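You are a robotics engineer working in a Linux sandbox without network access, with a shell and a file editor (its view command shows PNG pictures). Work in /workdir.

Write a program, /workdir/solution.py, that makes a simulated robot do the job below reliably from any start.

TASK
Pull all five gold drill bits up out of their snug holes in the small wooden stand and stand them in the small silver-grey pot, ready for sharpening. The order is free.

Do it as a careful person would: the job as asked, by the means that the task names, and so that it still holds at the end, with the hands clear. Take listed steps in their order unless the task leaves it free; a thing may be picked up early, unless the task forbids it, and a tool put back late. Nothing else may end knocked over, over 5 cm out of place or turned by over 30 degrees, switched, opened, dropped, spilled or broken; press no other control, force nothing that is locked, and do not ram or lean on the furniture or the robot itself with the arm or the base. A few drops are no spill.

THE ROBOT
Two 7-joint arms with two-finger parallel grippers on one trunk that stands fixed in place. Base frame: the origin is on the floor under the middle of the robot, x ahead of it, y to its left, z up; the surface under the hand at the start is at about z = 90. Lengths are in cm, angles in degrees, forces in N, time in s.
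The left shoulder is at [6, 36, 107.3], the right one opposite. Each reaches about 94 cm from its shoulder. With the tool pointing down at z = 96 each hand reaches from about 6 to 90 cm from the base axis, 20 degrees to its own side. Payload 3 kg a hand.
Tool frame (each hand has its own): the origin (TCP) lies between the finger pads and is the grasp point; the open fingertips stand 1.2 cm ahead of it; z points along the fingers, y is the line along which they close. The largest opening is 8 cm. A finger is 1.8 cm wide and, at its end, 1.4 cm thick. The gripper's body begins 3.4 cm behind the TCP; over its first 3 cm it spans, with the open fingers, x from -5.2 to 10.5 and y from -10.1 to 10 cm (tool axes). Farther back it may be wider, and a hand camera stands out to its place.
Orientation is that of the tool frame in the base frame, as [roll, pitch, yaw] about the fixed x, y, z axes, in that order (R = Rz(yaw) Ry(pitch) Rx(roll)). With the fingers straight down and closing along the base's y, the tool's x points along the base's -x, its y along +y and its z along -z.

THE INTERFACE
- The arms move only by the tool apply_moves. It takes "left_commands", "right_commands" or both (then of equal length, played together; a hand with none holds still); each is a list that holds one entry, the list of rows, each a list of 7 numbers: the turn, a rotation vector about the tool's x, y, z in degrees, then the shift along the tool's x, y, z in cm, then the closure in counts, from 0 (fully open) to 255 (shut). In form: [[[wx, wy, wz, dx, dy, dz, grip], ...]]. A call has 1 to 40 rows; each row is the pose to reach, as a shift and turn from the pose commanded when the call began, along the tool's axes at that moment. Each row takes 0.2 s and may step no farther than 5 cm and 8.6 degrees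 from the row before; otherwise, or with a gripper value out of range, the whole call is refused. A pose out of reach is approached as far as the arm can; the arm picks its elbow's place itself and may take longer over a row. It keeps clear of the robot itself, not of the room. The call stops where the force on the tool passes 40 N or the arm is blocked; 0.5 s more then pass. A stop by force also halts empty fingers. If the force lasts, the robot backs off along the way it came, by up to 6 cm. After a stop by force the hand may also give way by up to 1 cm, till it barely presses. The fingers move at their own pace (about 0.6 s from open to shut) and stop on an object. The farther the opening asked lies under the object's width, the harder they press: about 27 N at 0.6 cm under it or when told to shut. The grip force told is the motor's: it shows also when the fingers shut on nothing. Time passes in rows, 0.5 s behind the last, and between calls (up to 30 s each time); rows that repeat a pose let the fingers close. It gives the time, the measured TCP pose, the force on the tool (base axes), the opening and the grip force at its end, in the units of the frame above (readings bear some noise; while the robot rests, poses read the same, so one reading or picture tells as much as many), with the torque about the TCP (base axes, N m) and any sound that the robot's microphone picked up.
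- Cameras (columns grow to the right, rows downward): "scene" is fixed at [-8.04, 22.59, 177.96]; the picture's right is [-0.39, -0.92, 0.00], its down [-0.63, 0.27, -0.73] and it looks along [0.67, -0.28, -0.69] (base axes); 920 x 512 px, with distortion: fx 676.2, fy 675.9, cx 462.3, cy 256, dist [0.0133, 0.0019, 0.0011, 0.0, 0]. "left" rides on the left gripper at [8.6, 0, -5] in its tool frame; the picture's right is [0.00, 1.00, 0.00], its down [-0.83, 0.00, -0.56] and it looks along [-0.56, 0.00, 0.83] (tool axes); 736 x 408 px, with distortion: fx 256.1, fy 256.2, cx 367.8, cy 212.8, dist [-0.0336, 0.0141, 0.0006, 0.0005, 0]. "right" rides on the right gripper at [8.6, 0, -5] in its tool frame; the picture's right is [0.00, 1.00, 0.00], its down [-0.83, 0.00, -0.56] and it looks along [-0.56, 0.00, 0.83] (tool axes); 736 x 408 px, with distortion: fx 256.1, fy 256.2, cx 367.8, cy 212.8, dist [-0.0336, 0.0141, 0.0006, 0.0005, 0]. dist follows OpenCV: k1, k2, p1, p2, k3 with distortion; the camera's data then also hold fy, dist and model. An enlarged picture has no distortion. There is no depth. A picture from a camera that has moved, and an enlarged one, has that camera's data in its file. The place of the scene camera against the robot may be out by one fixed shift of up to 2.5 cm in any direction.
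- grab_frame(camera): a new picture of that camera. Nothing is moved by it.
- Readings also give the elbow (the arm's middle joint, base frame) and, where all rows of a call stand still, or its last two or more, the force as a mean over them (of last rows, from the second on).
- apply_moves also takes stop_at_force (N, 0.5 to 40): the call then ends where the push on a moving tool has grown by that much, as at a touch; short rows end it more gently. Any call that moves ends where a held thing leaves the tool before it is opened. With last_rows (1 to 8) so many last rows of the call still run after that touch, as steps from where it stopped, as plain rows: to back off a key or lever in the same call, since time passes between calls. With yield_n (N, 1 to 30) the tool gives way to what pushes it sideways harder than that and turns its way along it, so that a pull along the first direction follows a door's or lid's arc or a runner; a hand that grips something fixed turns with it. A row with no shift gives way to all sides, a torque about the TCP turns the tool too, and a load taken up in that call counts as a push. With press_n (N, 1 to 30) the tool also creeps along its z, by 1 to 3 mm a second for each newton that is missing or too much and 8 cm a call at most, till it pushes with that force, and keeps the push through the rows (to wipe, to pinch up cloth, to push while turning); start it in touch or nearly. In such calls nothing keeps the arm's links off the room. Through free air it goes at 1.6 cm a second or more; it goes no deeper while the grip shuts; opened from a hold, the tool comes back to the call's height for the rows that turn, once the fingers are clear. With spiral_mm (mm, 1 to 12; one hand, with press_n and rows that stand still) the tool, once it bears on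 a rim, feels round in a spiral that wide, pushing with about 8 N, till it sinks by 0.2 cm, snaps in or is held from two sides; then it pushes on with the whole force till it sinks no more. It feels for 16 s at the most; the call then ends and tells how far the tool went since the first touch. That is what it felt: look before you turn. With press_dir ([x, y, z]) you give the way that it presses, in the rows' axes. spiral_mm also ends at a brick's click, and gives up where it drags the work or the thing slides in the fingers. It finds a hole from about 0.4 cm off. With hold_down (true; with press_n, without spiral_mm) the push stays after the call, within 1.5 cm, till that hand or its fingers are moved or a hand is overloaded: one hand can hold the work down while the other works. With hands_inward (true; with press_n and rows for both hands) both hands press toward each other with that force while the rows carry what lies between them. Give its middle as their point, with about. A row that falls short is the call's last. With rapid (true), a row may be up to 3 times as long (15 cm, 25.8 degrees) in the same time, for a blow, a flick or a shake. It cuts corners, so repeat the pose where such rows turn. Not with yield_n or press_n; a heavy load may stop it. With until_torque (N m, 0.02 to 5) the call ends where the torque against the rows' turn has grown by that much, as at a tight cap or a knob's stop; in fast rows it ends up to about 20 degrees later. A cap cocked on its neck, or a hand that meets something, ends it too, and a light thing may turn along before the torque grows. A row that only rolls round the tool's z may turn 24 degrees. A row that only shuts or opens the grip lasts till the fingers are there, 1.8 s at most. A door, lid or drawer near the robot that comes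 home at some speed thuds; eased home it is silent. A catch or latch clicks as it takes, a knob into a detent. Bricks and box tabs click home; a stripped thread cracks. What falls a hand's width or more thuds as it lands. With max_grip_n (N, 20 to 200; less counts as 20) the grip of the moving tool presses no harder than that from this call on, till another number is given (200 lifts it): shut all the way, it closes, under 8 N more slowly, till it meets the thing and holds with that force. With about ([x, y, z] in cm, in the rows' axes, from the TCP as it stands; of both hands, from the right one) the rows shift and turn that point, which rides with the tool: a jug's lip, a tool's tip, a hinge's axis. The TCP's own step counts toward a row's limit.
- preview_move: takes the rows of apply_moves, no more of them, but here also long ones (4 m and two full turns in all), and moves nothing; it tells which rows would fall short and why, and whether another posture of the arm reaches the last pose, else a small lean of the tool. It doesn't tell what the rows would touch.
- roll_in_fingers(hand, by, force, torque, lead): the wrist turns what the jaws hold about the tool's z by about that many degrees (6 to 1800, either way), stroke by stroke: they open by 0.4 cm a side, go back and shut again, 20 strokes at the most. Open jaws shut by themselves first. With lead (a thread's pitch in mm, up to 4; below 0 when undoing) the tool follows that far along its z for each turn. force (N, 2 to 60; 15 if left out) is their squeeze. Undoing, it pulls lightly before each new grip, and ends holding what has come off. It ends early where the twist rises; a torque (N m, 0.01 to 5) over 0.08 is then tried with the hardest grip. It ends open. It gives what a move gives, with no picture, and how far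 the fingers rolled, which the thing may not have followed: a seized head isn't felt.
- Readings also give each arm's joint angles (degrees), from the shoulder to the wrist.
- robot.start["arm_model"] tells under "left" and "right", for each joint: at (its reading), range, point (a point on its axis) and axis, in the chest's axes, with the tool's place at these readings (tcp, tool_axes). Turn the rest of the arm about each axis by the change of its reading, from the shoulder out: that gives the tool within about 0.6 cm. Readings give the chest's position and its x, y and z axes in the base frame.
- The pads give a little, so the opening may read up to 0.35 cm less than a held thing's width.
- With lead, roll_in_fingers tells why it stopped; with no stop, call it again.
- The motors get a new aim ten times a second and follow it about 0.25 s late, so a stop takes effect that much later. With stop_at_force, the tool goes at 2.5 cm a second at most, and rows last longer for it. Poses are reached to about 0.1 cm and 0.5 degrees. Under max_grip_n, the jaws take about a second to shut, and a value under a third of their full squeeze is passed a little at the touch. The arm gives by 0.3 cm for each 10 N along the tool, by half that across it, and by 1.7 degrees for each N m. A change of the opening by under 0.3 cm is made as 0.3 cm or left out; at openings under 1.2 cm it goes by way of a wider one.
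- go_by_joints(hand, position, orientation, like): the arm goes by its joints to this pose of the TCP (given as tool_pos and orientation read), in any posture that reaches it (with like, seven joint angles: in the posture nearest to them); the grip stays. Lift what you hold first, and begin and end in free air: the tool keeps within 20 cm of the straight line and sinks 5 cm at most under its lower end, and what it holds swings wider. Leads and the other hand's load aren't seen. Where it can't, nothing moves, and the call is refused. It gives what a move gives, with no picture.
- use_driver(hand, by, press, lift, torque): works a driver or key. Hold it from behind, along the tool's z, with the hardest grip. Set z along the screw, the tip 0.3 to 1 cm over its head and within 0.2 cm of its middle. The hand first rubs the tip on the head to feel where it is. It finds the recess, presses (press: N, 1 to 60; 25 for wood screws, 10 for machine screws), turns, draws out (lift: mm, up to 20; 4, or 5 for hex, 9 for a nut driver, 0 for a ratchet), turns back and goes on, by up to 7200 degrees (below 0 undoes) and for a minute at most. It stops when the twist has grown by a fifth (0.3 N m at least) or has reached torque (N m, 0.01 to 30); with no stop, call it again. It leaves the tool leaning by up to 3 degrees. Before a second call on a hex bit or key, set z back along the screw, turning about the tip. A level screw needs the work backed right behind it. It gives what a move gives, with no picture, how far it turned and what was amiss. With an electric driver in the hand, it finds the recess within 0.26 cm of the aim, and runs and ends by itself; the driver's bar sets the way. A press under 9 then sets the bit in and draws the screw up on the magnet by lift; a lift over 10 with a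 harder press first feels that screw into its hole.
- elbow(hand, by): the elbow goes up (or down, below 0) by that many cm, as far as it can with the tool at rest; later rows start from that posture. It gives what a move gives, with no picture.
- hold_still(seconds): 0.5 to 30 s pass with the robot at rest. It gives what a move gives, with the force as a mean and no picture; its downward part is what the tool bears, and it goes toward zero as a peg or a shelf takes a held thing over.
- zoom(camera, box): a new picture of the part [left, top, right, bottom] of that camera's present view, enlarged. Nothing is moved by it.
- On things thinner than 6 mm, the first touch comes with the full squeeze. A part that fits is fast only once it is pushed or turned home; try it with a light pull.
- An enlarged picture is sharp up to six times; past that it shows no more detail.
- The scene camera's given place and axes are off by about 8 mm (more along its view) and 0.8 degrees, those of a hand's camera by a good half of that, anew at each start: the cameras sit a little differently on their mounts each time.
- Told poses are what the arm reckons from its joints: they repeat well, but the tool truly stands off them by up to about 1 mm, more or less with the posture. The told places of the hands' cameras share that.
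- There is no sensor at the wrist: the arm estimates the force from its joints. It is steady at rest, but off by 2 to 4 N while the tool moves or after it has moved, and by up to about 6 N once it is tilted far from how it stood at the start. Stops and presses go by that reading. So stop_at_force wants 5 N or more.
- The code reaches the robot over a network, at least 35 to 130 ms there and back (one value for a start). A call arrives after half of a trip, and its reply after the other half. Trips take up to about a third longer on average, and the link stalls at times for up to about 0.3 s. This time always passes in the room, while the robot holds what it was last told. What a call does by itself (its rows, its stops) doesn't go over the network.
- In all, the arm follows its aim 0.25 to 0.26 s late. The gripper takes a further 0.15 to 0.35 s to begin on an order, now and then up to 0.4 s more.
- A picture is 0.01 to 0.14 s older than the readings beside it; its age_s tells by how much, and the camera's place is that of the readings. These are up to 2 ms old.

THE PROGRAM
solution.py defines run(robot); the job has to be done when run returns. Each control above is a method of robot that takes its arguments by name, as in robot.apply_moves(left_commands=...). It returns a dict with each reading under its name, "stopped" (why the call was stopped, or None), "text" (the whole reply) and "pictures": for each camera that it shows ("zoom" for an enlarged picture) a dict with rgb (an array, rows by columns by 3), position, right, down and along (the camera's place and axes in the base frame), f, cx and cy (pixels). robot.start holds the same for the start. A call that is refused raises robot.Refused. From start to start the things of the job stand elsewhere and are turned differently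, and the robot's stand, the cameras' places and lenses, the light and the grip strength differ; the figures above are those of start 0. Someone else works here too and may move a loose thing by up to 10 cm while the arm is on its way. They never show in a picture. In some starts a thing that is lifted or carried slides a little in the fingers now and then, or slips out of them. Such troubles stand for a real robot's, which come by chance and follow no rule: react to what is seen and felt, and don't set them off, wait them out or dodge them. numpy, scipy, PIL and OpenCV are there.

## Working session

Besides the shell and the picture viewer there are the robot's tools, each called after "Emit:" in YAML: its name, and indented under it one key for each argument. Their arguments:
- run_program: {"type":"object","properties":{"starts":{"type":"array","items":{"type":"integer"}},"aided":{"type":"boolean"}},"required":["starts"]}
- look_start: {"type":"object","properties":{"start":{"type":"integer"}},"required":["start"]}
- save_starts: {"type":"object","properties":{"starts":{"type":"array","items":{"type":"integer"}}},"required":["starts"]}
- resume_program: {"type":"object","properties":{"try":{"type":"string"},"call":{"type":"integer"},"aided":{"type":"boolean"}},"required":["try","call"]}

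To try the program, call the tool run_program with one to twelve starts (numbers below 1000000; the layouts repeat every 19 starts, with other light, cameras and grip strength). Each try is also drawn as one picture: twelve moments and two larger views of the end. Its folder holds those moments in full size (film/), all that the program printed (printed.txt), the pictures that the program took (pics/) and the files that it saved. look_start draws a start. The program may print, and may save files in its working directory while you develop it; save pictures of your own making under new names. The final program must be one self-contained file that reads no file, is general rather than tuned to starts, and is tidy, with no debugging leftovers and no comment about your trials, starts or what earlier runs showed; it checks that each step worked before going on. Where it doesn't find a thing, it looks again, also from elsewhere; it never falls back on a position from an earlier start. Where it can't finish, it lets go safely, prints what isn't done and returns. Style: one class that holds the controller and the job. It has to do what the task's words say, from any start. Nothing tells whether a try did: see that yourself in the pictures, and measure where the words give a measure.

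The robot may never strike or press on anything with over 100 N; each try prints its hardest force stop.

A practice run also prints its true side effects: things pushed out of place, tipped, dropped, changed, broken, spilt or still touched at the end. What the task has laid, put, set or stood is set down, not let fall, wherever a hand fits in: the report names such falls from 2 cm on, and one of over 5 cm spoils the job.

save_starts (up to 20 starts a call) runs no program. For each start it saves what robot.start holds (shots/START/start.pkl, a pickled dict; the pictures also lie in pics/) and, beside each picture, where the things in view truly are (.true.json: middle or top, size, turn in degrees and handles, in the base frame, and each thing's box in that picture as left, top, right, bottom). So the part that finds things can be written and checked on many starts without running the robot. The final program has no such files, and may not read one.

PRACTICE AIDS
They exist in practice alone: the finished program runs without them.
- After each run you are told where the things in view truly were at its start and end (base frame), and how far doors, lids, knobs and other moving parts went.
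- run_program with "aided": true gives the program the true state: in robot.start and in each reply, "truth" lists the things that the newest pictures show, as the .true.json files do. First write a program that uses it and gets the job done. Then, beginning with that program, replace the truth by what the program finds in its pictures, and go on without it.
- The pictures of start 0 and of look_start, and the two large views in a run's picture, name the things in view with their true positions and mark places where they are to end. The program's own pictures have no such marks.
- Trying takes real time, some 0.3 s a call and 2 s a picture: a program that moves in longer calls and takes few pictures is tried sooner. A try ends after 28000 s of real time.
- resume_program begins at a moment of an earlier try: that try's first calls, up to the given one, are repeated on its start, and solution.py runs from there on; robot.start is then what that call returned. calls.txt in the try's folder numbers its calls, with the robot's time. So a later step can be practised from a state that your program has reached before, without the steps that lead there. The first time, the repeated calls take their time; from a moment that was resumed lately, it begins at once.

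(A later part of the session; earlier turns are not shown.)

```bash
cd /workdir && cat build.sh && wc -l parts/*.py && cat parts/p0.py parts/p1.py
```

```text
cd /workdir; cat parts/p*.py > solution.py; if [ "$1" != final ]; then cat devtail.py >> solution.py; fi; python -m py_compile solution.py
if [ "$1" = test ]; then cat devtest.py >> solution.py; fi
  161 parts/p0.py
  183 parts/p1.py
  440 parts/p2.py
  234 parts/p3.py
  601 parts/p4.py
 1619 total
"""Pull five drill bits out of their wooden stand and stand them in the small grey pot.

All work is done in the bench frame, which the cameras tie to the screwed-down stand:
x points to the wall, y along the row of posts toward the small bores, z up from the floor.
Lengths are in cm, angles in radians, poses are 4 x 4 matrices.
"""
from contextlib import suppress
from itertools import groupby, product

import cv2
import numpy as np
from scipy.ndimage import map_coordinates, maximum_filter
from scipy.optimize import least_squares
from scipy.sparse.csgraph import dijkstra
from scipy.spatial.distance import cdist
from scipy.spatial.transform import Rotation

HANDS = ("left", "right")
UP = np.array([0.0, 0.0, 1.0])
BENCH_TOP = 90.0
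BIT_COUNT = 5
SHANK = 0.38  # the share of a bit's length, from its foot, that is dark

# The stand: a plank with a row of bored posts.
PLANK = np.array([-2.5, 2.5, -8.0, 14.0, BENCH_TOP, 90.8])
POSTS = np.arange(-6.0, 13.0, 3.0)
BORES = np.linspace(1.0, 0.4, 7)
POST_RADIUS, POST_TOP = 1.4, 94.8
STAND_MARKS = np.array([[x, y, z] for x in (-1.5, 1.5) for y in (-7, 3, 13) for z in (96, 103)])

# The pot: a thin tapered wall with a bright rim.
RIM_RADIUS, RIM_HEIGHT = 2.9, 98.42
POT_FLOOR, FLOOR_RADIUS, MOUTH_RADIUS = 90.4, 2.2, 2.7

# What is built in round the stand. Boxes are (x0, x1, y0, y1, z0, z1).
FIXED_BOXES = [
    (-52, 19, -130, 130, 60, BENCH_TOP), (19, 40, -130, 130, 60, 200),       # bench, wall
    (-2.5, 19, -16, 130, 149.5, 200), (4, 19, -6, -4, 141, 150),             # shelf
    (-41, -3, -40, -18, 90, 93), (-39, -19, -39, -19, 106, 109),             # drill press
    (-26.5, -24, -38, -20, 109, 111.5), (-19, -6, -33.5, -24.5, 102, 109),
    (-37, -4, -35.5, -22.5, 134.5, 152), (-37.5, 9, -37, -21, 151, 162),
    (-27, -23, -23, -20, 141, 145), (-41, -36, -31, -27, 141, 147),
    (-39, -21, 22, 40, 90, 91), (-37, -23, 24, 38, 91, 100),                 # buffing machine
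    (-38, -35, 25, 37, 105, 112), (-40, -37, 30, 32, 93.5, 97),
    (-50, -40, -5, 3, 90, 91), (-12, 2, 26, 40, 90, 94),                     # low things on the bench
    (-43, 19, 67, 130, 90, 120),                                             # bench grinder
    (-38, 19, -130, -38, 90, 200), (-45, -15, -84, -62, 90, 130),            # all that lies behind the drill press
    tuple(PLANK), (-POST_RADIUS, POST_RADIUS, -7.4, 13.4, 90, POST_TOP)]     # the stand
# Cylinders are (axis, middle, radius, half length).
FIXED_CYLINDERS = [
    (1, (-30, 10, 106), 7.5, 1.25), (1, (-30, 10, 106), 2.6, 1.75),          # buffing machine
    (1, (-30, 31, 106), 0.85, 21), (1, (-30, 31, 106), 6.6, 7.6),
    (1, (-30, 31, 106), 5.3, 9), (1, (-30, 52, 106), 7.5, 1.5),
    (2, (-10.5, -29, 114), 3.1, 21), (2, (2.5, -29, 142), 6.5, 10),          # drill press
    (2, (-30, -29, 127), 6.8, 8), (2, (-47, 11, 92.4), 2.4, 2.4)]
# Rods are (one end, other end, radius).
FIXED_RODS = [((-23, 30, 94), (17, 23.5, 107), 0.8), ((-30, -29, 113), (-30, -29, 120), 0.5)]

# The distance map has cells of 1 cm and holds distances up to FAR.
MAP_ORIGIN, MAP_SHAPE, FAR = np.array([-105, -110, 70]), (131, 201, 115), 13.0

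# By about how much a hand's camera may sit off its given place and axes.
MOUNT_SLACK = np.array([0.5, 0.5, 0.5, 0.01, 0.01, 0.01])

# About how far each joint moves the arm's outer parts for each radian.
LEVERS = np.array([60, 60, 45, 45, 22, 25, 14])

HOPELESS = 25.0     # a plan that costs more is not carried out
CRAMPED = 10.0      # a lying bit that costs more to take is first pushed clear
REGRIP = 15.0       # what it costs to set a bit down and take it anew
MOST_TRIES = 12     # for each bit
TIGHT = 1.2         # with less room than this the hand moves slowly and by feel
LAST_STRETCH = 1.0  # the part of the way down to a lying bit that is made by feel
MOST_SHORT = 4.4    # a bit is never let go with its foot higher over the pot's floor


def unit(v):
    return v / np.maximum(np.linalg.norm(v, axis=-1, keepdims=True), 1e-9)


def circle(count):
    angle = np.arange(count) * 2 * np.pi / count
    return np.stack([np.cos(angle), np.sin(angle), 0 * angle], 1)


def pose_of(axes, position):
    pose = np.zeros(np.broadcast_shapes(np.shape(axes)[:-2], np.shape(position)[:-1]) + (4, 4))
    pose[..., :3, :3], pose[..., :3, 3], pose[..., 3, 3] = axes, position, 1
    return pose


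def turn(vector):
    return Rotation.from_rotvec(vector).as_matrix()


def apply(pose, points):
    """Points (k, 3) carried by one pose, or by each of a stack of poses."""
    return np.asarray(points, float) @ np.swapaxes(pose[..., :3, :3], -1, -2) + pose[..., None, :3, 3]


def shifted(pose, by):
    return pose_of(pose[..., :3, :3], pose[..., :3, 3] + by)


def rod_frame(foot, axis, side):
    """A frame at a rod's foot with z along the rod and y toward the given side."""
    across = unit(np.cross(side, axis))
    return pose_of(np.stack(np.broadcast_arrays(across, np.cross(axis, across), axis), -1), foot)


def rod_distance(points, start, end):
    along = end - start
    share = np.clip(((points - start) * along).sum(-1) / (along * along).sum(-1), 0, 1)
    return np.linalg.norm(points - start - share[..., None] * along, axis=-1)


def sample(image, pixels, outside=0.0):
    return map_coordinates(image, [pixels[..., 1], pixels[..., 0]], order=1, cval=outside)


def peaks(score, spacing, count):
    """Indices of the highest local maxima of an array."""
    found = np.argwhere(score == maximum_filter(score, spacing))
    return found[np.argsort(-score[tuple(found.T)])[:count]]


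def bit_length(diameter):
    return 5.5 + 8 * diameter


class Trouble(Exception):
    """A step did not work out."""


class Refusal(Trouble):
    """The robot did not take a call."""


class Slip(Trouble):
    """The held bit has left the fingers."""


class BitMover:
    """The controller and the job."""

    def __init__(self, robot):
        self.robot = robot
        self.reading = dict(robot.start)
        self.random = np.random.default_rng(1)
        self.bench_place, self.to_bench = np.zeros(4), np.eye(4)
        self.mounts = {name: np.zeros(6) for name in HANDS + ("scene",)}
        self.first_views = {name: self.make_view(name, picture) for name, picture in robot.start["pictures"].items()}
        self.arms = {hand: self.make_arm(hand) for hand in HANDS}
        self.hand = HANDS[0]
        self.grip = {hand: 0 for hand in HANDS}
        self.trail = []
        self.bits = []
        self.held = None
        self.pot = None
        self.fixed_map = self.room_map = self.map = self.make_fixed_map()

    # ---------------------------------------------------------------- the arms' geometry

    def make_arm(self, hand):
        """Joint axes, limits and a covering of balls, at the arm's start posture in the base frame."""
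        start = self.robot.start
        model = start["arm_model"][hand]
        chest = pose_of(np.transpose(start["chest axes"]), start["chest position"])
        axis = unit(np.array(model["axis"]) @ chest[:3, :3].T)
        point = apply(chest, model["point"])
        tool = chest @ pose_of(Rotation.from_matrix(np.transpose(model["tool_axes"])).as_matrix(), model["tcp"])
        side = np.sign(axis[0, 2])
        shoulder, elbow, wrist, flange = point[[0, 3, 4, 6]]
        upper = unit(point[2] - shoulder)
        fore = axis[4] * np.sign(axis[4] @ (wrist - elbow))
        back = -tool[:3, 2]
        balls = [(0, shoulder - k * UP, 7.0) for k in (10, 18, 26)]
        balls += [(1, shoulder + k * axis[1], 6.2) for k in (-7, 0, 7)]
        balls += [(1, shoulder + k * upper, 6.3) for k in (9, 16, 23)]
        balls += [(2, (shoulder + 25 * upper + elbow) / 2 + k * axis[3], 5.5) for k in (-3, 3)]
        balls += [(3, elbow + k * axis[3], 5.8) for k in (-6, 0, 6)]
        balls += [(3, (wrist - 31.4 * fore + elbow) / 2 + k * axis[3], 5.5) for k in (-3, 3)]
        balls += [(3, wrist - k * fore, 6.0) for k in (29.4, 25.4)]
        balls += [(4, wrist - a * fore + side * b * axis[5], r) for a, b, r in (
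            (22, 0, 6), (18, 3, 5.5), (14, 6.5, 4.3), (10.5, 8, 4), (7, 8.5, 4.3), (3.5, 8, 5), (0, 7.5, 5.7), (0, 4, 5.7))]
        balls += [(5, wrist, 5.4), (5, (wrist + flange + 10.7 * back) / 2, 5.2)]
        balls += [(5, flange + k * back, 5.0) for k in (9.7, 14.2)]
        link, centre, radius = map(np.array, zip(*balls))
        return dict(axis=axis, point=point, zero=np.radians(model["at"]), limits=np.radians(model["range"]),
                    camera=np.linalg.inv(self.tool(hand)) @ self.first_views[hand]["pose"],
                    tool=tool, side=side, link=link, centre=np.c_[centre, np.ones(len(link))], radius=radius)

    def hand_balls(self, opening, hand=None):
        """Balls (x, y, z, radius) in the tool frame that cover the gripper; the first twelve are the fingers."""
        balls = []
        for side in (-1, 1):
            balls += [(x, side * (opening / 2 + 0.72), z, 0.75) for x in (-0.35, 0.35) for z in (0.55, -0.1)]
            balls += [(0, side * (opening / 2 + 1.5), -1.5, 1.05), (0, side * (opening / 2 + 1.7), -2.8, 1.15)]
        balls += [(x, y, -4.3, 0.85) for x in (-1, 1) for y in np.linspace(-9.4, 9.4, 13)]
        balls += [(0, y, z, r) for z, r in ((-6, 2.2), (-8.7, 2.7)) for y in np.linspace(r - 10.5, 10.5 - r, 7)]
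        balls += [(x, y, z, 1.2) for x in (-1.1, 1.1) for y in (-9.2, 9.2) for z in (-6, -8, -10)]
        balls += [(-4.25, y, z, 1.45) for y in (-0.7, 0.7) for z in (-5.7, -7.5)]
        balls += [(x, 0, 0.4 * x - 10.7, 0.85) for x in (3.5, 5, 6.5)] + [(9.4, 0, -6.8, 2.1)]
        balls += [(x, y, -13.6, 2.5) for x in (-1.3, 1.3) for y in (4.5, 7)] + [(0, 0, -13.8, 4.9), (0, -8, -11.8, 2.6)]
        return np.array(balls) * [1, -self.arms[hand or self.hand]["side"], 1, 1]

    def tool_balls(self):
        """The gripper as it is now, with the bit that it holds."""
        balls = self.hand_balls(self.opening())
        if self.held:
            line = np.linspace(*self.held["in_hand"], 14)
            balls = np.vstack([balls, np.c_[line, np.full(len(line), 0.6)]])
        return balls

    def other_hand(self):
        return HANDS[self.hand == "left"]

    def shoulder(self, hand):
        return apply(self.to_bench, self.arms[hand]["point"])[0]

    def joints(self, hand=None):
        return np.radians(self.reading[(hand or self.hand) + "_joint angles"])

    def tool(self, hand=None):
        hand = hand or self.hand
        axes = Rotation.from_euler("xyz", self.reading[hand + "_orientation"], degrees=True).as_matrix()
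        return self.to_bench @ pose_of(axes, self.reading[hand + "_tool_pos"])

    def chain(self, postures, hand=None):
        """For each posture, how its seven links have moved, and the tool's pose."""
        arm = self.arms[hand or self.hand]
        frame, links = self.to_bench, []
        for axis, point, angle in zip(arm["axis"], arm["point"], (np.atleast_2d(postures) - arm["zero"]).T):
            axes = turn(angle[:, None] * axis)
            frame = frame @ pose_of(axes, point - axes @ point)
            links.append(frame)
        return np.stack(links, 1), frame @ arm["tool"]

    def solve(self, postures, goals, rounds=30):
        """Damped least-squares inverse kinematics: postures that keep off the limits, and which of them arrived."""
        arm = self.arms[self.hand]
        low, high = arm["limits"].T + [[0.2], [-0.2]]
        for _ in range(rounds):
            links, tools = self.chain(postures)
            axes = np.einsum("nkij,kj->nki", links[..., :3, :3], arm["axis"])
            points = np.einsum("nkij,kj->nki", links[..., :3, :3], arm["point"]) + links[..., :3, 3]
            twist = Rotation.from_matrix(goals[..., :3, :3] @ tools[:, :3, :3].transpose(0, 2, 1)).as_rotvec()
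            error = np.hstack([(goals[..., :3, 3] - tools[:, :3, 3]) / 30, twist])
            jacobian = np.concatenate([np.cross(axes, tools[:, None, :3, 3] - points) / 30, axes], 2)
            gram = jacobian.transpose(0, 2, 1) @ jacobian + 0.002 * np.eye(6)
            step = (jacobian @ np.linalg.solve(gram, error[..., None]))[..., 0]
            postures = np.clip(postures + step / np.maximum(1, abs(step).max(1, keepdims=True) / 0.4), low, high)
        return postures, abs(error).max(1) < 0.003

    def link_balls(self, links, hand=None):
        arm = self.arms[hand or self.hand]
        return np.einsum("nkij,kj->nki", links[:, arm["link"], :3], arm["centre"])

    # ---------------------------------------------------------------- free room

    @staticmethod
    def stamp(grid, low, high, distance):
        """Enter a solid that lies between two corners, given its distance function, into a map."""
        first = np.clip(np.floor(low - FAR - MAP_ORIGIN), 0, MAP_SHAPE).astype(int)
        last = np.clip(np.ceil(high + FAR + 1 - MAP_ORIGIN), 0, MAP_SHAPE).astype(int)
        window = tuple(map(slice, first, last))
        if (last > first).all():
            points = np.stack(np.mgrid[window], -1).astype(np.float32) + MAP_ORIGIN.astype(np.float32)
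            grid[window] = np.minimum(grid[window], distance(points))

    @staticmethod
    def overshoot(excess):
        return np.linalg.norm(np.maximum(excess, 0), axis=-1) + np.minimum(excess.max(-1), 0)

    def stamp_box(self, grid, box):
        low, high = np.array(box[::2], float), np.array(box[1::2], float)
        self.stamp(grid, low, high, lambda p: self.overshoot(np.maximum(low - p, p - high)))

    def stamp_cylinder(self, grid, axis, middle, radius, half):
        reach = np.where(np.arange(3) == axis, half, radius)

        def distance(points):
            offset = points - middle
            radial = np.linalg.norm(np.delete(offset, axis, -1), axis=-1)
            return self.overshoot(np.stack([abs(offset[..., axis]) - half, radial - radius], -1))
        self.stamp(grid, middle - reach, middle + reach, distance)

    def stamp_rod(self, grid, start, end, radius):
        start, end = np.array(start, float), np.array(end, float) + 1e-3
        self.stamp(grid, np.minimum(start, end) - radius, np.maximum(start, end) + radius,
                   lambda p: rod_distance(p, start, end) - radius)

    def make_fixed_map(self):
        grid = np.full(MAP_SHAPE, FAR, np.float32)
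        for box in FIXED_BOXES:
            self.stamp_box(grid, box)
        for cylinder in FIXED_CYLINDERS:
            self.stamp_cylinder(grid, *cylinder)
        for rod in FIXED_RODS:
            self.stamp_rod(grid, *rod)
        return grid

    def map_robot(self):
        """Add the trunk and the resting arm to what is built in."""
        other = self.other_hand()
        self.room_map = self.fixed_map.copy()
        self.stamp_rod(self.room_map, *apply(self.to_bench, [[-8, 0, 60], [-8, 0, 190]]), 7)
        links, tools = self.chain(self.joints(other), other)
        centres = np.vstack([self.link_balls(links, other)[0],
                             apply(tools[0], [[0, 0, -2], [0, -7, -7], [0, 0, -9], [0, 7, -7], [8, 0, -7]])])
        for centre, radius in zip(centres, np.r_[self.arms[other]["radius"] + 3, 8, 8, 9, 8, 7]):
            self.stamp_rod(self.room_map, centre, centre, radius)
        self.map_things()

    def map_things(self, without=()):
        """Add the pot and the bits, as far as they are known."""
        self.map = self.room_map.copy()
        if self.pot is not None:
            self.stamp_cylinder(self.map, 2, np.r_[self.pot, 94.25], 3.0, 4.25)
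        for bit in self.bits:
            if bit["ends"] is not None and not any(bit is other for other in without):
                self.stamp_rod(self.map, *bit["ends"], bit["diameter"] / 2)

    def distance(self, points, grid=None):
        cells = np.moveaxis(points - MAP_ORIGIN, -1, 0)
        return map_coordinates(self.map if grid is None else grid, cells, order=1, mode="nearest")

    def ball_room(self, tools, balls, grid=None):
        return (self.distance(apply(tools, balls[:, :3]), grid) - balls[:, 3]).min(-1)

    def arm_room(self, links, tools):
        """The least gap of the arm's links to the room, and of the hand to its own arm."""
        arm = self.arms[self.hand]
        centres = self.link_balls(links)
        gap = (self.distance(centres) - arm["radius"])[:, arm["link"] > 1].min(1) - 0.7
        corners = apply(tools, [[9.4, 0, -6.8], [0, -8.5, -9], [0, 8.5, -9], [0, 0, 0], [0, 0, 10]])
        inner = arm["link"] < 5
        apart = np.linalg.norm(corners[:, :, None] - centres[:, None, inner], axis=-1) - arm["radius"][inner] - 3.5
        return np.minimum(gap, 3 * apart.min((1, 2)))

    def room(self, postures, balls):
        links, tools = self.chain(postures)
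        return np.minimum(self.arm_room(links, tools), self.ball_room(tools, balls))
```

```bash
cd /workdir && cat parts/p2.py
```

```text
    # ---------------------------------------------------------------- pictures

    @staticmethod
    def make_view(camera, picture):
        rgb = cv2.GaussianBlur(np.asarray(picture["rgb"], np.float32)[..., :3], (0, 0), 0.8)
        red, green, blue = np.moveaxis(rgb, -1, 0)
        warmth = np.minimum((red - blue) / (red + blue + 12), 1.8 * (green - blue) / (green + blue + 12))
        axes = np.transpose([picture["right"], picture["down"], picture["along"]])
        lens = picture.get("dist")
        return dict(camera=camera, pose=pose_of(Rotation.from_matrix(axes).as_matrix(), picture["position"]),
                    focus=np.array([picture["f"], picture.get("fy", picture["f"])]),
                    centre=np.array([picture["cx"], picture["cy"]]), lens=np.zeros(5) if lens is None else lens,
                    size=np.array(red.shape[::-1]), warmth=warmth, wood=(red - 0.7 * blue) / 400,
                    light=np.log(rgb.mean(-1) + 10))

    def snap(self, camera=None):
        camera = camera or self.hand
        view = self.make_view(camera, self.robot.grab_frame(camera=camera)["pictures"][camera])
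        balls = self.tool_balls()
        view["own"] = np.c_[apply(self.tool(), balls[:, :3]), balls[:, 3]][balls[:, 2] > -3]
        view["sees"] = lambda points, tool=self.tool(): self.in_sight(tool[None], points, balls)[0]
        return view

    def camera_pose(self, view):
        mount = self.mounts[view["camera"]]
        return self.to_bench @ view["pose"] @ pose_of(turn(mount[3:]), mount[:3])

    def project(self, view, points, pose=None):
        """Pixels of points; those behind the camera land far outside the picture."""
        pose = self.camera_pose(view) if pose is None else pose
        local = (points - pose[..., None, :3, 3]) @ pose[..., :3, :3]
        x, y = np.moveaxis(np.clip(local[..., :2] / np.maximum(local[..., 2:], 1e-3), -3, 3), -1, 0)
        k1, k2, p1, p2, k3 = view["lens"]
        r2 = np.minimum(x * x + y * y, 3.5)
        gain = 1 + r2 * (k1 + r2 * (k2 + r2 * k3))
        bent = np.stack([x * gain + 2 * p1 * x * y + p2 * (r2 + 2 * x * x),
                         y * gain + 2 * p2 * x * y + p1 * (r2 + 2 * y * y)], -1)
        return view["centre"] + view["focus"] * bent

    @staticmethod
    def level_grid(xs, ys, height):
        return np.stack(np.meshgrid(xs, ys, [height], indexing="ij"), -1)[:, :, 0]

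    def plan_view(self, view, layer, xs, ys, height, outside):
        """A layer of the picture as seen from above on a level plane, indexed [x, y]."""
        return sample(layer, self.project(view, self.level_grid(xs, ys, height)), outside)

    # ---------------------------------------------------------------- finding the stand

    @staticmethod
    def stand_edges(eye):
        """Points on the stand's edges as seen from an eye, and the edges' directions."""
        ring = circle(24)
        points, directions = [], []
        for y in POSTS:
            points.append([0, y, POST_TOP] + POST_RADIUS * ring)
            directions.append(np.cross(UP, ring))
            bearing = np.arctan2(eye[1] - y, eye[0])
            spread = np.arccos(min(1, POST_RADIUS / np.hypot(eye[1] - y, eye[0])))
            for angle in (bearing - spread, bearing + spread):
                foot = np.array([POST_RADIUS * np.cos(angle), y + POST_RADIUS * np.sin(angle), 0])
                points.append(foot + np.linspace(PLANK[5] + 0.6, POST_TOP - 0.4, 6)[:, None] * UP)
                directions.append([UP] * 6)
        corners = PLANK[[[0, 2], [1, 2], [1, 3], [0, 3]]]
        for side, count in enumerate((10, 30, 10, 30)):
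            for z in PLANK[4:]:
                start, end = np.r_[corners[side - 4], z], np.r_[corners[side - 3], z]
                points.append(start + (end - start) * np.linspace(0.08, 0.92, count)[:, None])
                directions.append([unit(end - start)] * count)
        return np.vstack(points), np.vstack(directions)

    def outline(self, view, solids, scale=1):
        """A mask of convex solids, each given by its corners."""
        mask = np.zeros(view["size"][::-1] * scale, np.uint8)
        for solid in solids:
            pixels = np.round((self.project(view, solid) + 0.5) * scale - 0.5).astype(np.int32)
            cv2.fillConvexPoly(mask, cv2.convexHull(pixels), 1)
        return mask

    @staticmethod
    def drum(middle, radius, heights):
        return np.vstack([np.r_[middle, z] + radius * circle(24) for z in heights])

    def find_stand_edges(self, view, reach):
        """Where the stand's outline really runs, searched across the expected outline."""
        points, directions = self.stand_edges(self.camera_pose(view)[:3, 3])
        pixels = self.project(view, points)
        normals = unit(self.project(view, points + 0.01 * directions) - pixels)[:, ::-1] * [1, -1]
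        cuts = np.linspace(PLANK[2], PLANK[3], 7)
        solids = [self.drum((0, y), POST_RADIUS, (PLANK[5], POST_TOP)) for y in POSTS]
        solids += [np.array([[x, y, z] for x in PLANK[:2] for y in pair for z in PLANK[4:]]) for pair in zip(cuts, cuts[1:])]
        body = self.outline(view, solids, 3)
        bits = self.outline(view, [self.drum((0, y), 0.8, (POST_TOP, 104.5)) for y in POSTS[:BIT_COUNT]])

        def inside(offset):
            return sample(body, (pixels + offset * normals + 0.5) * 3 - 0.5) > 0
        normals[inside(1.2) & ~inside(-1.2)] *= -1
        usable = inside(-0.8) & inside(-3) & ~inside(0.8) & ~inside(4) & (sample(bits, pixels + 2 * normals) == 0)
        usable &= ((pixels > reach + 3) & (pixels < view["size"] - reach - 4)).all(1)
        offsets = np.arange(-reach, reach + 0.01, 0.25)
        across = pixels[:, None] + offsets[:, None] * normals[:, None]
        drop = sample(view["wood"], across - normals[:, None]) - sample(view["wood"], across + normals[:, None])
        best = drop.argmax(1)
        usable &= (drop.max(1) > 0.012) & (best > 0) & (best < len(offsets) - 1)
        return points[usable], (pixels + (offsets[best, None] - 0.35) * normals)[usable], normals[usable]

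    def set_bench(self, place, along_row=0):
        axes = turn(place[3] * UP)
        self.bench_place = place + along_row * np.r_[axes[:, 1], 0]
        self.to_bench = np.linalg.inv(pose_of(axes, self.bench_place[:3]))

    def fit_stand(self, views, reaches, with_mount=True):
        """Fit the bench frame, and how the hand's camera sits on its mount, to the stand's outline.

        Returns how many edge points agree in each view.
        """
        cameras = [self.hand] * with_mount
        slack = np.tile(MOUNT_SLACK, len(cameras))

        def misses(values):
            self.set_bench(values[:4])
            self.mounts.update(zip(cameras, values[4:].reshape(-1, 6)))
            return [((self.project(view, points) - pixels) * normals).sum(1)
                    for view, (points, pixels, normals) in zip(views, edges)]

        values = np.concatenate([self.bench_place] + [self.mounts[name] for name in cameras])
        for reach in reaches:
            edges = [self.find_stand_edges(view, reach) for view in views]
            values = least_squares(lambda v: np.concatenate(misses(v) + [v[4:] / slack, v[2:3] / 0.005]), values,
                                   loss="soft_l1", f_scale=0.5, x_scale="jac", max_nfev=15).x
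            agreeing = [int((abs(miss) < 0.7).sum()) for miss in misses(values)]
        return agreeing

    def refit_stand(self, views):
        """Fit the stand from its present place and, since its posts look alike, from places up and down the row."""
        place, fits = self.bench_place, []
        for shift in (0, -1.5, 1.5, -3, 3):
            self.set_bench(place, shift)
            self.mounts[self.hand] = np.zeros(6)
            fits.append((self.fit_stand(views, (14, 9, 6, 4, 3)), self.bench_place, self.mounts[self.hand]))
            if min(fits[-1][0]) >= 55:
                break
        agreeing, place, self.mounts[self.hand] = max(fits, key=lambda fit: sum(fit[0]))
        self.set_bench(place)
        return agreeing

    def stand_guesses(self, view):
        """Places (x, y, 0, heading) in the base frame where a short strip of wood lies on a dull ground."""
        self.set_bench(np.zeros(4))
        xs, ys = np.arange(0, 130, 0.5), np.arange(-120, 120, 0.5)
        wood = self.plan_view(view, np.clip((view["warmth"] - 0.2) / 0.15, 0, 1), xs, ys, 92.8, 0.3)
        x, y = np.mgrid[-17:17.1:0.5, -17:17.1:0.5]
        headings = np.radians(np.arange(0, 180, 5))
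        scores = []
        for heading in headings:
            across, along = abs(x * np.cos(heading) + y * np.sin(heading)), abs(y * np.cos(heading) - x * np.sin(heading))
            core = (across < 1.8) & (along < 10.5)
            ground = (across < 7) & (along < 16) & ((across > 4.5) | (along > 13))
            ends = (across < 2) & (along > 12.5) & (along < 16)
            kernel = core / core.sum() - 0.6 * ground / ground.sum() - 0.4 * ends / ends.sum()
            scores.append(cv2.filter2D(wood, -1, kernel.astype(np.float32)))
        score, turned = np.max(scores, 0), np.argmax(scores, 0)
        guesses = []
        for i, j in peaks(score, 17, 4):
            middle, heading = np.array([xs[i], ys[j], 0]), headings[turned[i, j]]
            heading += np.pi * (middle @ turn(heading * UP)[:, 0] < 0)
            if score[i, j] > 0.4:
                guesses.append(np.r_[middle - POSTS.mean() * turn(heading * UP)[:, 1], heading])
        return guesses

    def contrast_along(self, view, layer, starts, ends, diameter):
        """By how much a rod along each line stands out from its left and its right in a layer of the picture."""
        points = np.linspace(starts, ends, 16, axis=-2)
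        aside = unit(np.cross(points - self.camera_pose(view)[:3, 3], (ends - starts)[..., None, :]))
        within, beside = (np.array([sample(view[layer], self.project(view, points + k * aside)) for k in (-offset, offset)])
                          for offset in (0.2 * diameter, diameter / 2 + 0.45))
        return within.mean(0) - beside

    def post_scores(self, view):
        """How plainly gold shows over each post, from 0 to 1."""
        feet = np.outer(POSTS, [0, 1, 0]) + PLANK[5] * UP
        contrast = self.contrast_along(view, "warmth", feet + 6.5 * UP, feet + np.outer(bit_length(BORES) - 0.3, UP), 0.7)
        return np.clip(contrast.mean(0) / 0.2, 0, 1).mean(-1)

    def stand_contrast(self, view):
        """Near 1 where the whole stand shows as wood and the bench round it does not."""
        posts = np.outer(POSTS, [0, 1, 0])
        body = self.outline(view, [self.drum(post[:2], POST_RADIUS, (BENCH_TOP, POST_TOP)) for post in posts])
        near, far = (self.outline(view, [np.vstack([self.drum(post[:2], r, (BENCH_TOP, POST_TOP)) for post in posts])])
                     for r in (3.0, 5.5))
        wood = view["warmth"] > 0.25
        shown = (sample(wood, self.project(view, posts + 93.5 * UP)) > 0).mean()
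        return shown * max(0, wood[body > 0].sum() / (body.sum() + 1) - 2 * wood[far > near].sum() / ((far > near).sum() + 1))

    def spot_stand(self, views, within=np.inf):
        """Set the bench frame, within so far of where it is, from the view that shows the stand best. Returns whether any does."""
        before = self.bench_place
        best, place, found = 12, before, False
        for view in views:
            guesses = [guess for guess in self.stand_guesses(view) if np.linalg.norm(guess[:2] - before[:2]) < within]
            for guess, shift in product(guesses, (0, -1.5, 1.5)):
                self.set_bench(guess, shift)
                agreeing = self.fit_stand([view], (10, 6, 4, 3), with_mount=False)[0]
                gold = np.sort(self.post_scores(view))[-BIT_COUNT:].mean()
                quality = agreeing * self.stand_contrast(view) * (0.02 + gold ** 1.5)
                if quality > best:
                    best, place, found = quality, self.bench_place, True
        self.trace("spot", best)
        self.set_bench(place)
        return found

    # ---------------------------------------------------------------- finding the pot

    @staticmethod
    def rim(middle, count=12):
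        return np.r_[middle, RIM_HEIGHT + 0.1] + RIM_RADIUS * circle(count)

    @staticmethod
    def rim_score(inner, rim, outer):
        """Near 1 for a rim that is brighter than the pot's inside, and either brighter than the bench or seen against glare."""
        plain = 0.6 * np.clip((rim - inner) / 0.25, -1, 1) + 0.4 * np.clip((rim - outer) / 0.15, -0.5, 1)
        return np.maximum(plain, np.clip((np.minimum(rim - inner, outer - rim) - 0.05) / 0.2, -1, 0.8))

    def pot_guesses(self, view, low=(-56, -36), high=(19, 44)):
        """Places, with scores, where a bright grey ring of the rim's size shows at the rim's height."""
        cell, pad = 0.16, 24
        xs, ys = (np.arange(a - pad * cell, b + pad * cell, cell) for a, b in zip(low, high))
        light = self.plan_view(view, view["light"], xs, ys, RIM_HEIGHT, np.nan)
        grey = np.nan_to_num(self.plan_view(view, view["warmth"], xs, ys, RIM_HEIGHT, np.nan), nan=1) < 0.22

        def at(plan, offset):
            i, j = pad + np.round(offset[:2] / cell).astype(int)
            return plan[i:i + len(xs) - 2 * pad, j:j + len(ys) - 2 * pad]
        score = 0
        for way in circle(28):
            ring = (at(light, way * (RIM_RADIUS + k)) for k in (-0.5, 0, 0.5))
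            score = score + np.nan_to_num(self.rim_score(*ring)) * at(grey, way * RIM_RADIUS) / 28
        return [(score[i, j], np.array([xs[i + pad], ys[j + pad]])) for i, j in peaks(score, 15, 3)]

    def fit_pot(self, views, guess):
        """The rim's middle fitted to the views, and the share of the rim that agrees with it."""
        ways = circle(60)
        for reach in (0.5, 0.3, 0.2):
            found = []
            for view in views:
                across = np.r_[guess, RIM_HEIGHT] + ways[:, None] * (RIM_RADIUS + np.linspace(-reach, reach, 31))[:, None]
                inner, rim, outer = (sample(view["light"], self.project(view, across + k * ways[:, None]), np.nan)
                                     for k in (-0.3, 0, 0.3))
                ridge = np.nan_to_num(np.maximum(2 * (rim - np.maximum(inner, outer)), 0.2 * (outer - inner)))
                points = across[np.arange(len(ways)), ridge.argmax(1)]
                found.append(points[(ridge.max(1) > 0.12) & (sample(view["warmth"], self.project(view, points)) < 0.22), :2])
            found = np.vstack(found)
            if len(found) < 8:
                return guess, 0
            fit = least_squares(lambda m: np.linalg.norm(found - m, axis=1) - RIM_RADIUS, guess, loss="cauchy", f_scale=0.06)
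            guess = fit.x
        return guess, (abs(fit.fun) < 0.11).sum() / len(ways) / len(views)

    def shows_rim(self, view, middle):
        """Whether a rim at that place would be seen from above and mostly unhidden."""
        rim = self.rim(middle, 36)
        return unit(self.camera_pose(view)[:3, 3] - rim.mean(0))[2] > 0.5 and view["sees"](rim).mean() > 0.5

    def rim_match(self, view, guess):
        """The rim's middle fitted near a guess, and how well the part that is in sight looks like the rim."""
        middle, share = self.fit_pot([view], guess)
        seen = view["sees"](self.rim(middle, 36))
        if seen.mean() < 0.35:
            return middle, 0
        inner, rim, outer = (self.project(view, np.r_[middle, RIM_HEIGHT] + circle(36)[seen] * (RIM_RADIUS + k))
                             for k in (-0.45, 0, 0.45))
        score = self.rim_score(*(sample(view["light"], pixels) for pixels in (inner, rim, outer)))
        grey = np.maximum(sample(view["warmth"], inner), sample(view["warmth"], rim)) < 0.22
        uncovered = max(grey.mean(), 0.6)
        return middle, (score * grey).mean() / uncovered + 0.5 * min(1, share / seen.mean() / uncovered)

    def pot_in(self, view, near):
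        """The pot's place, if this view of the working hand shows its rim near the given place."""
        fits = [self.rim_match(view, guess) for guess in (near, self.pot_guesses(view, near - 5, near + 5)[0][1])]
        self.trace("pot_in", near, *fits[0], *fits[1])
        fits = [(middle, match) for middle, match in fits if match > (0.52 if np.linalg.norm(middle - near) < 0.8 else 0.85)]
        return max(fits, key=lambda fit: fit[1])[0] if fits else None

    # ---------------------------------------------------------------- finding bits

    def stray_warmth(self, view, xs, ys):
        """The picture's warmth as a plan of the bench, left out where the fingers or anything known is in the way."""
        mouth = self.outline(view, [np.vstack([self.drum(self.pot, RIM_RADIUS, (RIM_HEIGHT,)), self.drum(self.pot, 4.0, (103,))])])
        warmth = np.where((mouth > 0) | self.discs(view, view["own"]), np.nan, view["warmth"].clip(0, 0.6))
        plan = self.plan_view(view, warmth, xs, ys, BENCH_TOP + 0.4, np.nan)
        cells = self.level_grid(xs, ys, BENCH_TOP + 0.4)
        rays = self.camera_pose(view)[:3, 3] - cells
        for height in np.arange(0.7, rays[0, 0, 2] - 4, 0.7):
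            plan[self.distance(cells + height * rays / rays[..., 2:]) < 0.5] = np.nan
        return plan

    def streak_guesses(self, view, bit):
        """Scores and ends of gold streaks on the bench that are as long as the bit's fluted part."""
        cell, half = 0.25, (1 - SHANK) * bit["length"] / 2
        xs, ys = np.arange(-55, 21, cell), np.arange(-38, 48, cell)
        x, y = np.mgrid[-5:5.01:cell, -5:5.01:cell]
        ways = circle(36)[:18]
        plan = self.stray_warmth(view, xs, ys)
        layers = np.nan_to_num(plan), np.float32(np.isfinite(plan))

        def contrast(way):
            along, across = x * way[0] + y * way[1], y * way[0] - x * way[1]
            bands = [np.float32((abs(along) < half) & (abs(across - k) < 0.25)) for k in (0, -1.1, 1.1)]
            sums = [[cv2.filter2D(layer, -1, band / band.sum()) for layer in layers] for band in bands]
            middle, left, right = (total / np.maximum(share, 0.05) for total, share in sums)
            return (middle - np.maximum(left, right)) * sums[0][1] * np.clip(sums[1][1] + sums[2][1] - 0.2, 0, 1)

        scores = [contrast(way) for way in ways]
        score, turned = np.max(scores, 0), np.argmax(scores, 0)
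        return [(score[i, j], [xs[i], ys[j], BENCH_TOP + 0.4] + np.outer([-half, half], ways[turned[i, j]]))
                for i, j in peaks(score, 21, 3) if score[i, j] > 0.1]

    def fit_loose(self, views, bit, streak):
        """Foot and tip of a loose bit that the first view shows as that streak, and how well the views agree."""
        length, diameter = bit["length"], bit["diameter"]

        def ends_of(flutes):
            axes = unit(flutes[:, 1] - flutes[:, 0])
            return flutes.mean(1)[:, None] + np.array([[-1 - SHANK], [1 - SHANK]]) / 2 * length * axes[:, None]

        def shown(view, layer, ends, first, last, scale):
            starts, stops = (ends[:, 0] + share * (ends[:, 1] - ends[:, 0]) for share in (first, last))
            return np.tanh(self.contrast_along(view, layer, starts, stops, diameter) / scale).min(0).clip(-0.2, 1).mean(-1)

        def worth(ends):
            total = sum(shown(view, "warmth", ends, SHANK, 1, 0.35) + 0.4 * shown(view, "light", ends, 0, SHANK, -0.5)
                        - 0.1 * shown(view, "warmth", ends, 1, 1.1, 0.35)
                        - 0.1 * shown(view, "warmth", ends, SHANK - 0.1, SHANK, 0.35) for view in views)
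            gaps = self.distance(np.linspace(ends[:, 0], ends[:, 1], 12, axis=1)) - diameter / 2
            floating = np.sort(abs(gaps).reshape(-1, 2, 6).min(2), 1)
            upright = np.linalg.norm((ends[:, 1] - ends[:, 0])[:, :2], axis=1) < 1.5
            unrest = 0.2 * floating[:, 0] + 0.3 * np.minimum(floating[:, 1], 0.6) * ~upright
            return total / len(views) - unrest - 0.3 * np.maximum(-gaps - 0.1, 0).max(1)

        rays = self.camera_pose(views[0])[:3, 3] - streak
        heights = np.mgrid[0:11:0.4, 0:11:0.4].reshape(2, -1, 1).swapaxes(0, 1)
        flutes = streak + heights * rays / rays[:, 2:]
        flutes = np.vstack([flutes, flutes[:, ::-1]])
        for spread in np.geomspace(0.7, 0.05, 10):
            best = np.repeat(flutes[np.argsort(-worth(ends_of(flutes)))[:40]], 20, 0)
            noise = 0.6 * self.random.normal(size=best.shape)
            noise += 2 * self.random.normal(size=(len(best), 1, 1)) * unit(best[:, 1:] - best[:, :1])
            flutes = best + spread * noise * (np.arange(len(best)) % 20 > 0)[:, None, None]
            flutes[1::20] = flutes[1::20, ::-1].copy()
        ends = ends_of(flutes)[[worth(ends_of(flutes)).argmax()]]
        gold = np.sort([shown(view, "warmth", ends, SHANK, 1, 0.2)[0] for view in views])
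        self.trace("loose", ends.ravel(), gold, [shown(view, "light", ends, 0, SHANK, -0.5)[0] for view in views], worth(ends))
        return ends[0], min(gold[-2], worth(ends)[0])

    def discs(self, view, balls):
        """A mask of balls (x, y, z, radius)."""
        pose = self.camera_pose(view)
        depth = (balls[:, :3] - pose[:3, 3]) @ pose[:3, 2]
        balls, depth = balls[depth > 2], depth[depth > 2]
        mask = np.zeros(view["size"][::-1], np.uint8)
        for (x, y), size in zip(self.project(view, balls[:, :3]), 1.1 * view["focus"][0] * balls[:, 3] / depth):
            cv2.circle(mask, (int(x), int(y)), int(size) + 1, 1, -1)
        return mask > 0

    def gold_evidence(self, view):
        """Above zero where gold shows that nothing known accounts for, below zero where there is none."""
        evidence = np.clip((view["warmth"] - 0.15) / 0.2, 0, 1) - 0.45
        skin = np.argwhere(abs(self.fixed_map[45:127, 60:170, 21:46] + 0.3) < 0.55) + MAP_ORIGIN + [45, 60, 21]
        known = [skin] + [np.linspace(*bit["ends"], 20) for bit in self.bits if bit["where"] == "stand"]
        known = np.vstack(known + [[[x, y, 90.4] for x in np.arange(-2, 2.1) for y in np.arange(-7.5, 14)]])
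        evidence[self.discs(view, np.c_[known, np.full(len(known), 0.85)]) & (evidence > 0)] = 0
        evidence[self.discs(view, view["own"])] = 0
        return cv2.GaussianBlur(evidence, (0, 0), 1.8)

    def flute_samples(self, view, bit, feet, axes):
        """Pixels along the gold part of a bit that stands in the pot in each given way, and the area each stands for."""
        points = feet[:, None] + axes[:, None] * bit["length"] * np.linspace(0.45, 0.97, 10)[:, None]
        pixels = self.project(view, points)
        sight = self.camera_pose(view)[:3, 3] - points
        mouth = points + sight * (RIM_HEIGHT - points[..., 2:]) / sight[..., 2:]
        shown = (points[..., 2] > RIM_HEIGHT) | (np.linalg.norm(mouth[..., :2] - self.pot, axis=-1) < MOUTH_RADIUS - 0.1)
        shown &= ((pixels > 0) & (pixels < view["size"] - 1)).all(-1)
        spacing = np.linalg.norm(np.gradient(pixels, axis=1), axis=-1) * np.linalg.norm(sight, axis=-1) / view["focus"][0]
        column, row = np.moveaxis(np.round(pixels * shown[..., None]).astype(int), -1, 0)
        return row, column, shown * (spacing + 0.08) * bit["diameter"]

    def fit_potted(self, views):
        """Work out how the bits stand in the pot. Returns those that do not show there."""
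        bits = sorted(self.bits_in("pot"), key=lambda bit: -bit["length"])
        layers = [self.gold_evidence(view) for view in views]
        grid = np.mgrid[-2.4:2.5:0.3, -2.4:2.5:0.3].reshape(2, -1).T
        options = []
        for bit in bits:
            low, high = (grid[np.linalg.norm(grid, axis=1) < r - bit["diameter"] / 2 + 0.15] for r in (FLOOR_RADIUS, MOUTH_RADIUS))
            low, high = np.repeat(low, len(high), 0), np.tile(high, (len(low), 1))
            feet = np.vstack([bit["ends"][0], np.c_[self.pot + low, np.full(len(low), POT_FLOOR)]])
            axes = unit(np.vstack([bit["ends"][1] - bit["ends"][0], np.c_[high - low, np.full(len(low), RIM_HEIGHT - POT_FLOOR)]]))
            slack = (FLOOR_RADIUS + MOUTH_RADIUS - bit["diameter"]) - np.linalg.norm(low, axis=1) - np.linalg.norm(high, axis=1)
            lean = np.linalg.norm(high - low, axis=1)
            likely = np.r_[0.3, -0.12 * np.minimum(np.maximum(slack, 0), lean)]
            options.append((feet, axes, likely, [self.flute_samples(view, bit, feet, axes) for view in views]))

        def ends_of(k, choice):
            return options[k][0][choice] + np.outer([0, bits[k]["length"]], options[k][1][choice])

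        def scores(k, chosen):
            feet, axes, total, samples = options[k]
            others = [(ends_of(j, choice), bits[j]["diameter"] / 2) for j, choice in chosen.items() if j != k]
            taken = [np.c_[np.linspace(0.6 * ends[0] + 0.4 * ends[1], ends[1], 24), np.full(24, r)] for ends, r in others]
            for view, layer, (row, column, area) in zip(views, layers, samples):
                if taken:
                    layer = np.where(self.discs(view, np.vstack(taken)), np.minimum(layer, 0.05), layer)
                total = total + (layer[row, column] * area).sum(1) / len(views)
            for ends, r in others:
                normal = unit(np.cross(axes, ends[1] - ends[0]) + 1e-6)
                close = np.linalg.norm(feet - ends[0], axis=1) + np.linalg.norm(axes - unit(ends[1] - ends[0]), axis=1) * 4
                apart = np.maximum(abs(((feet - ends[0]) * normal).sum(1)), np.minimum(close, 1) * (close > 0))
                total = total - 0.8 * np.maximum(r + bits[k]["diameter"] / 2 - 0.2 - apart, 0)
            return total

        best = None
        for trial in range(4):
            chosen = {k: 0 for k in range(len(bits))} if trial == 0 else {}
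            order = self.random.permutation(len(bits)) if trial > 1 else range(len(bits))
            for k in [*order] * 3:
                chosen[k] = scores(k, chosen).argmax()
            worth = sum(scores(k, {j: chosen[j] for j in range(k)})[chosen[k]] for k in chosen)
            if not best or worth > best[0]:
                best = worth, chosen
        support = []
        for k, choice in sorted(best[1].items()):
            bits[k]["ends"] = ends_of(k, choice)
            shown = [(layer[row[choice], column[choice]], area[choice]) for layer, (row, column, area) in zip(layers, options[k][3])]
            support.append(0.45 + sum(value @ area for value, area in shown) / (sum(area.sum() for _, area in shown) + 0.1))
        self.trace("potted", np.array(support), np.array([bit["ends"].mean(0)[:2] for bit in bits]).ravel())
        return [bit for bit, share in zip(bits, support) if share < 0.55]

    def trace(self, *a):
        if getattr(self, 'verbose', 0): print(*[np.round(x, 2) if not isinstance(x, str) else x for x in a])
```

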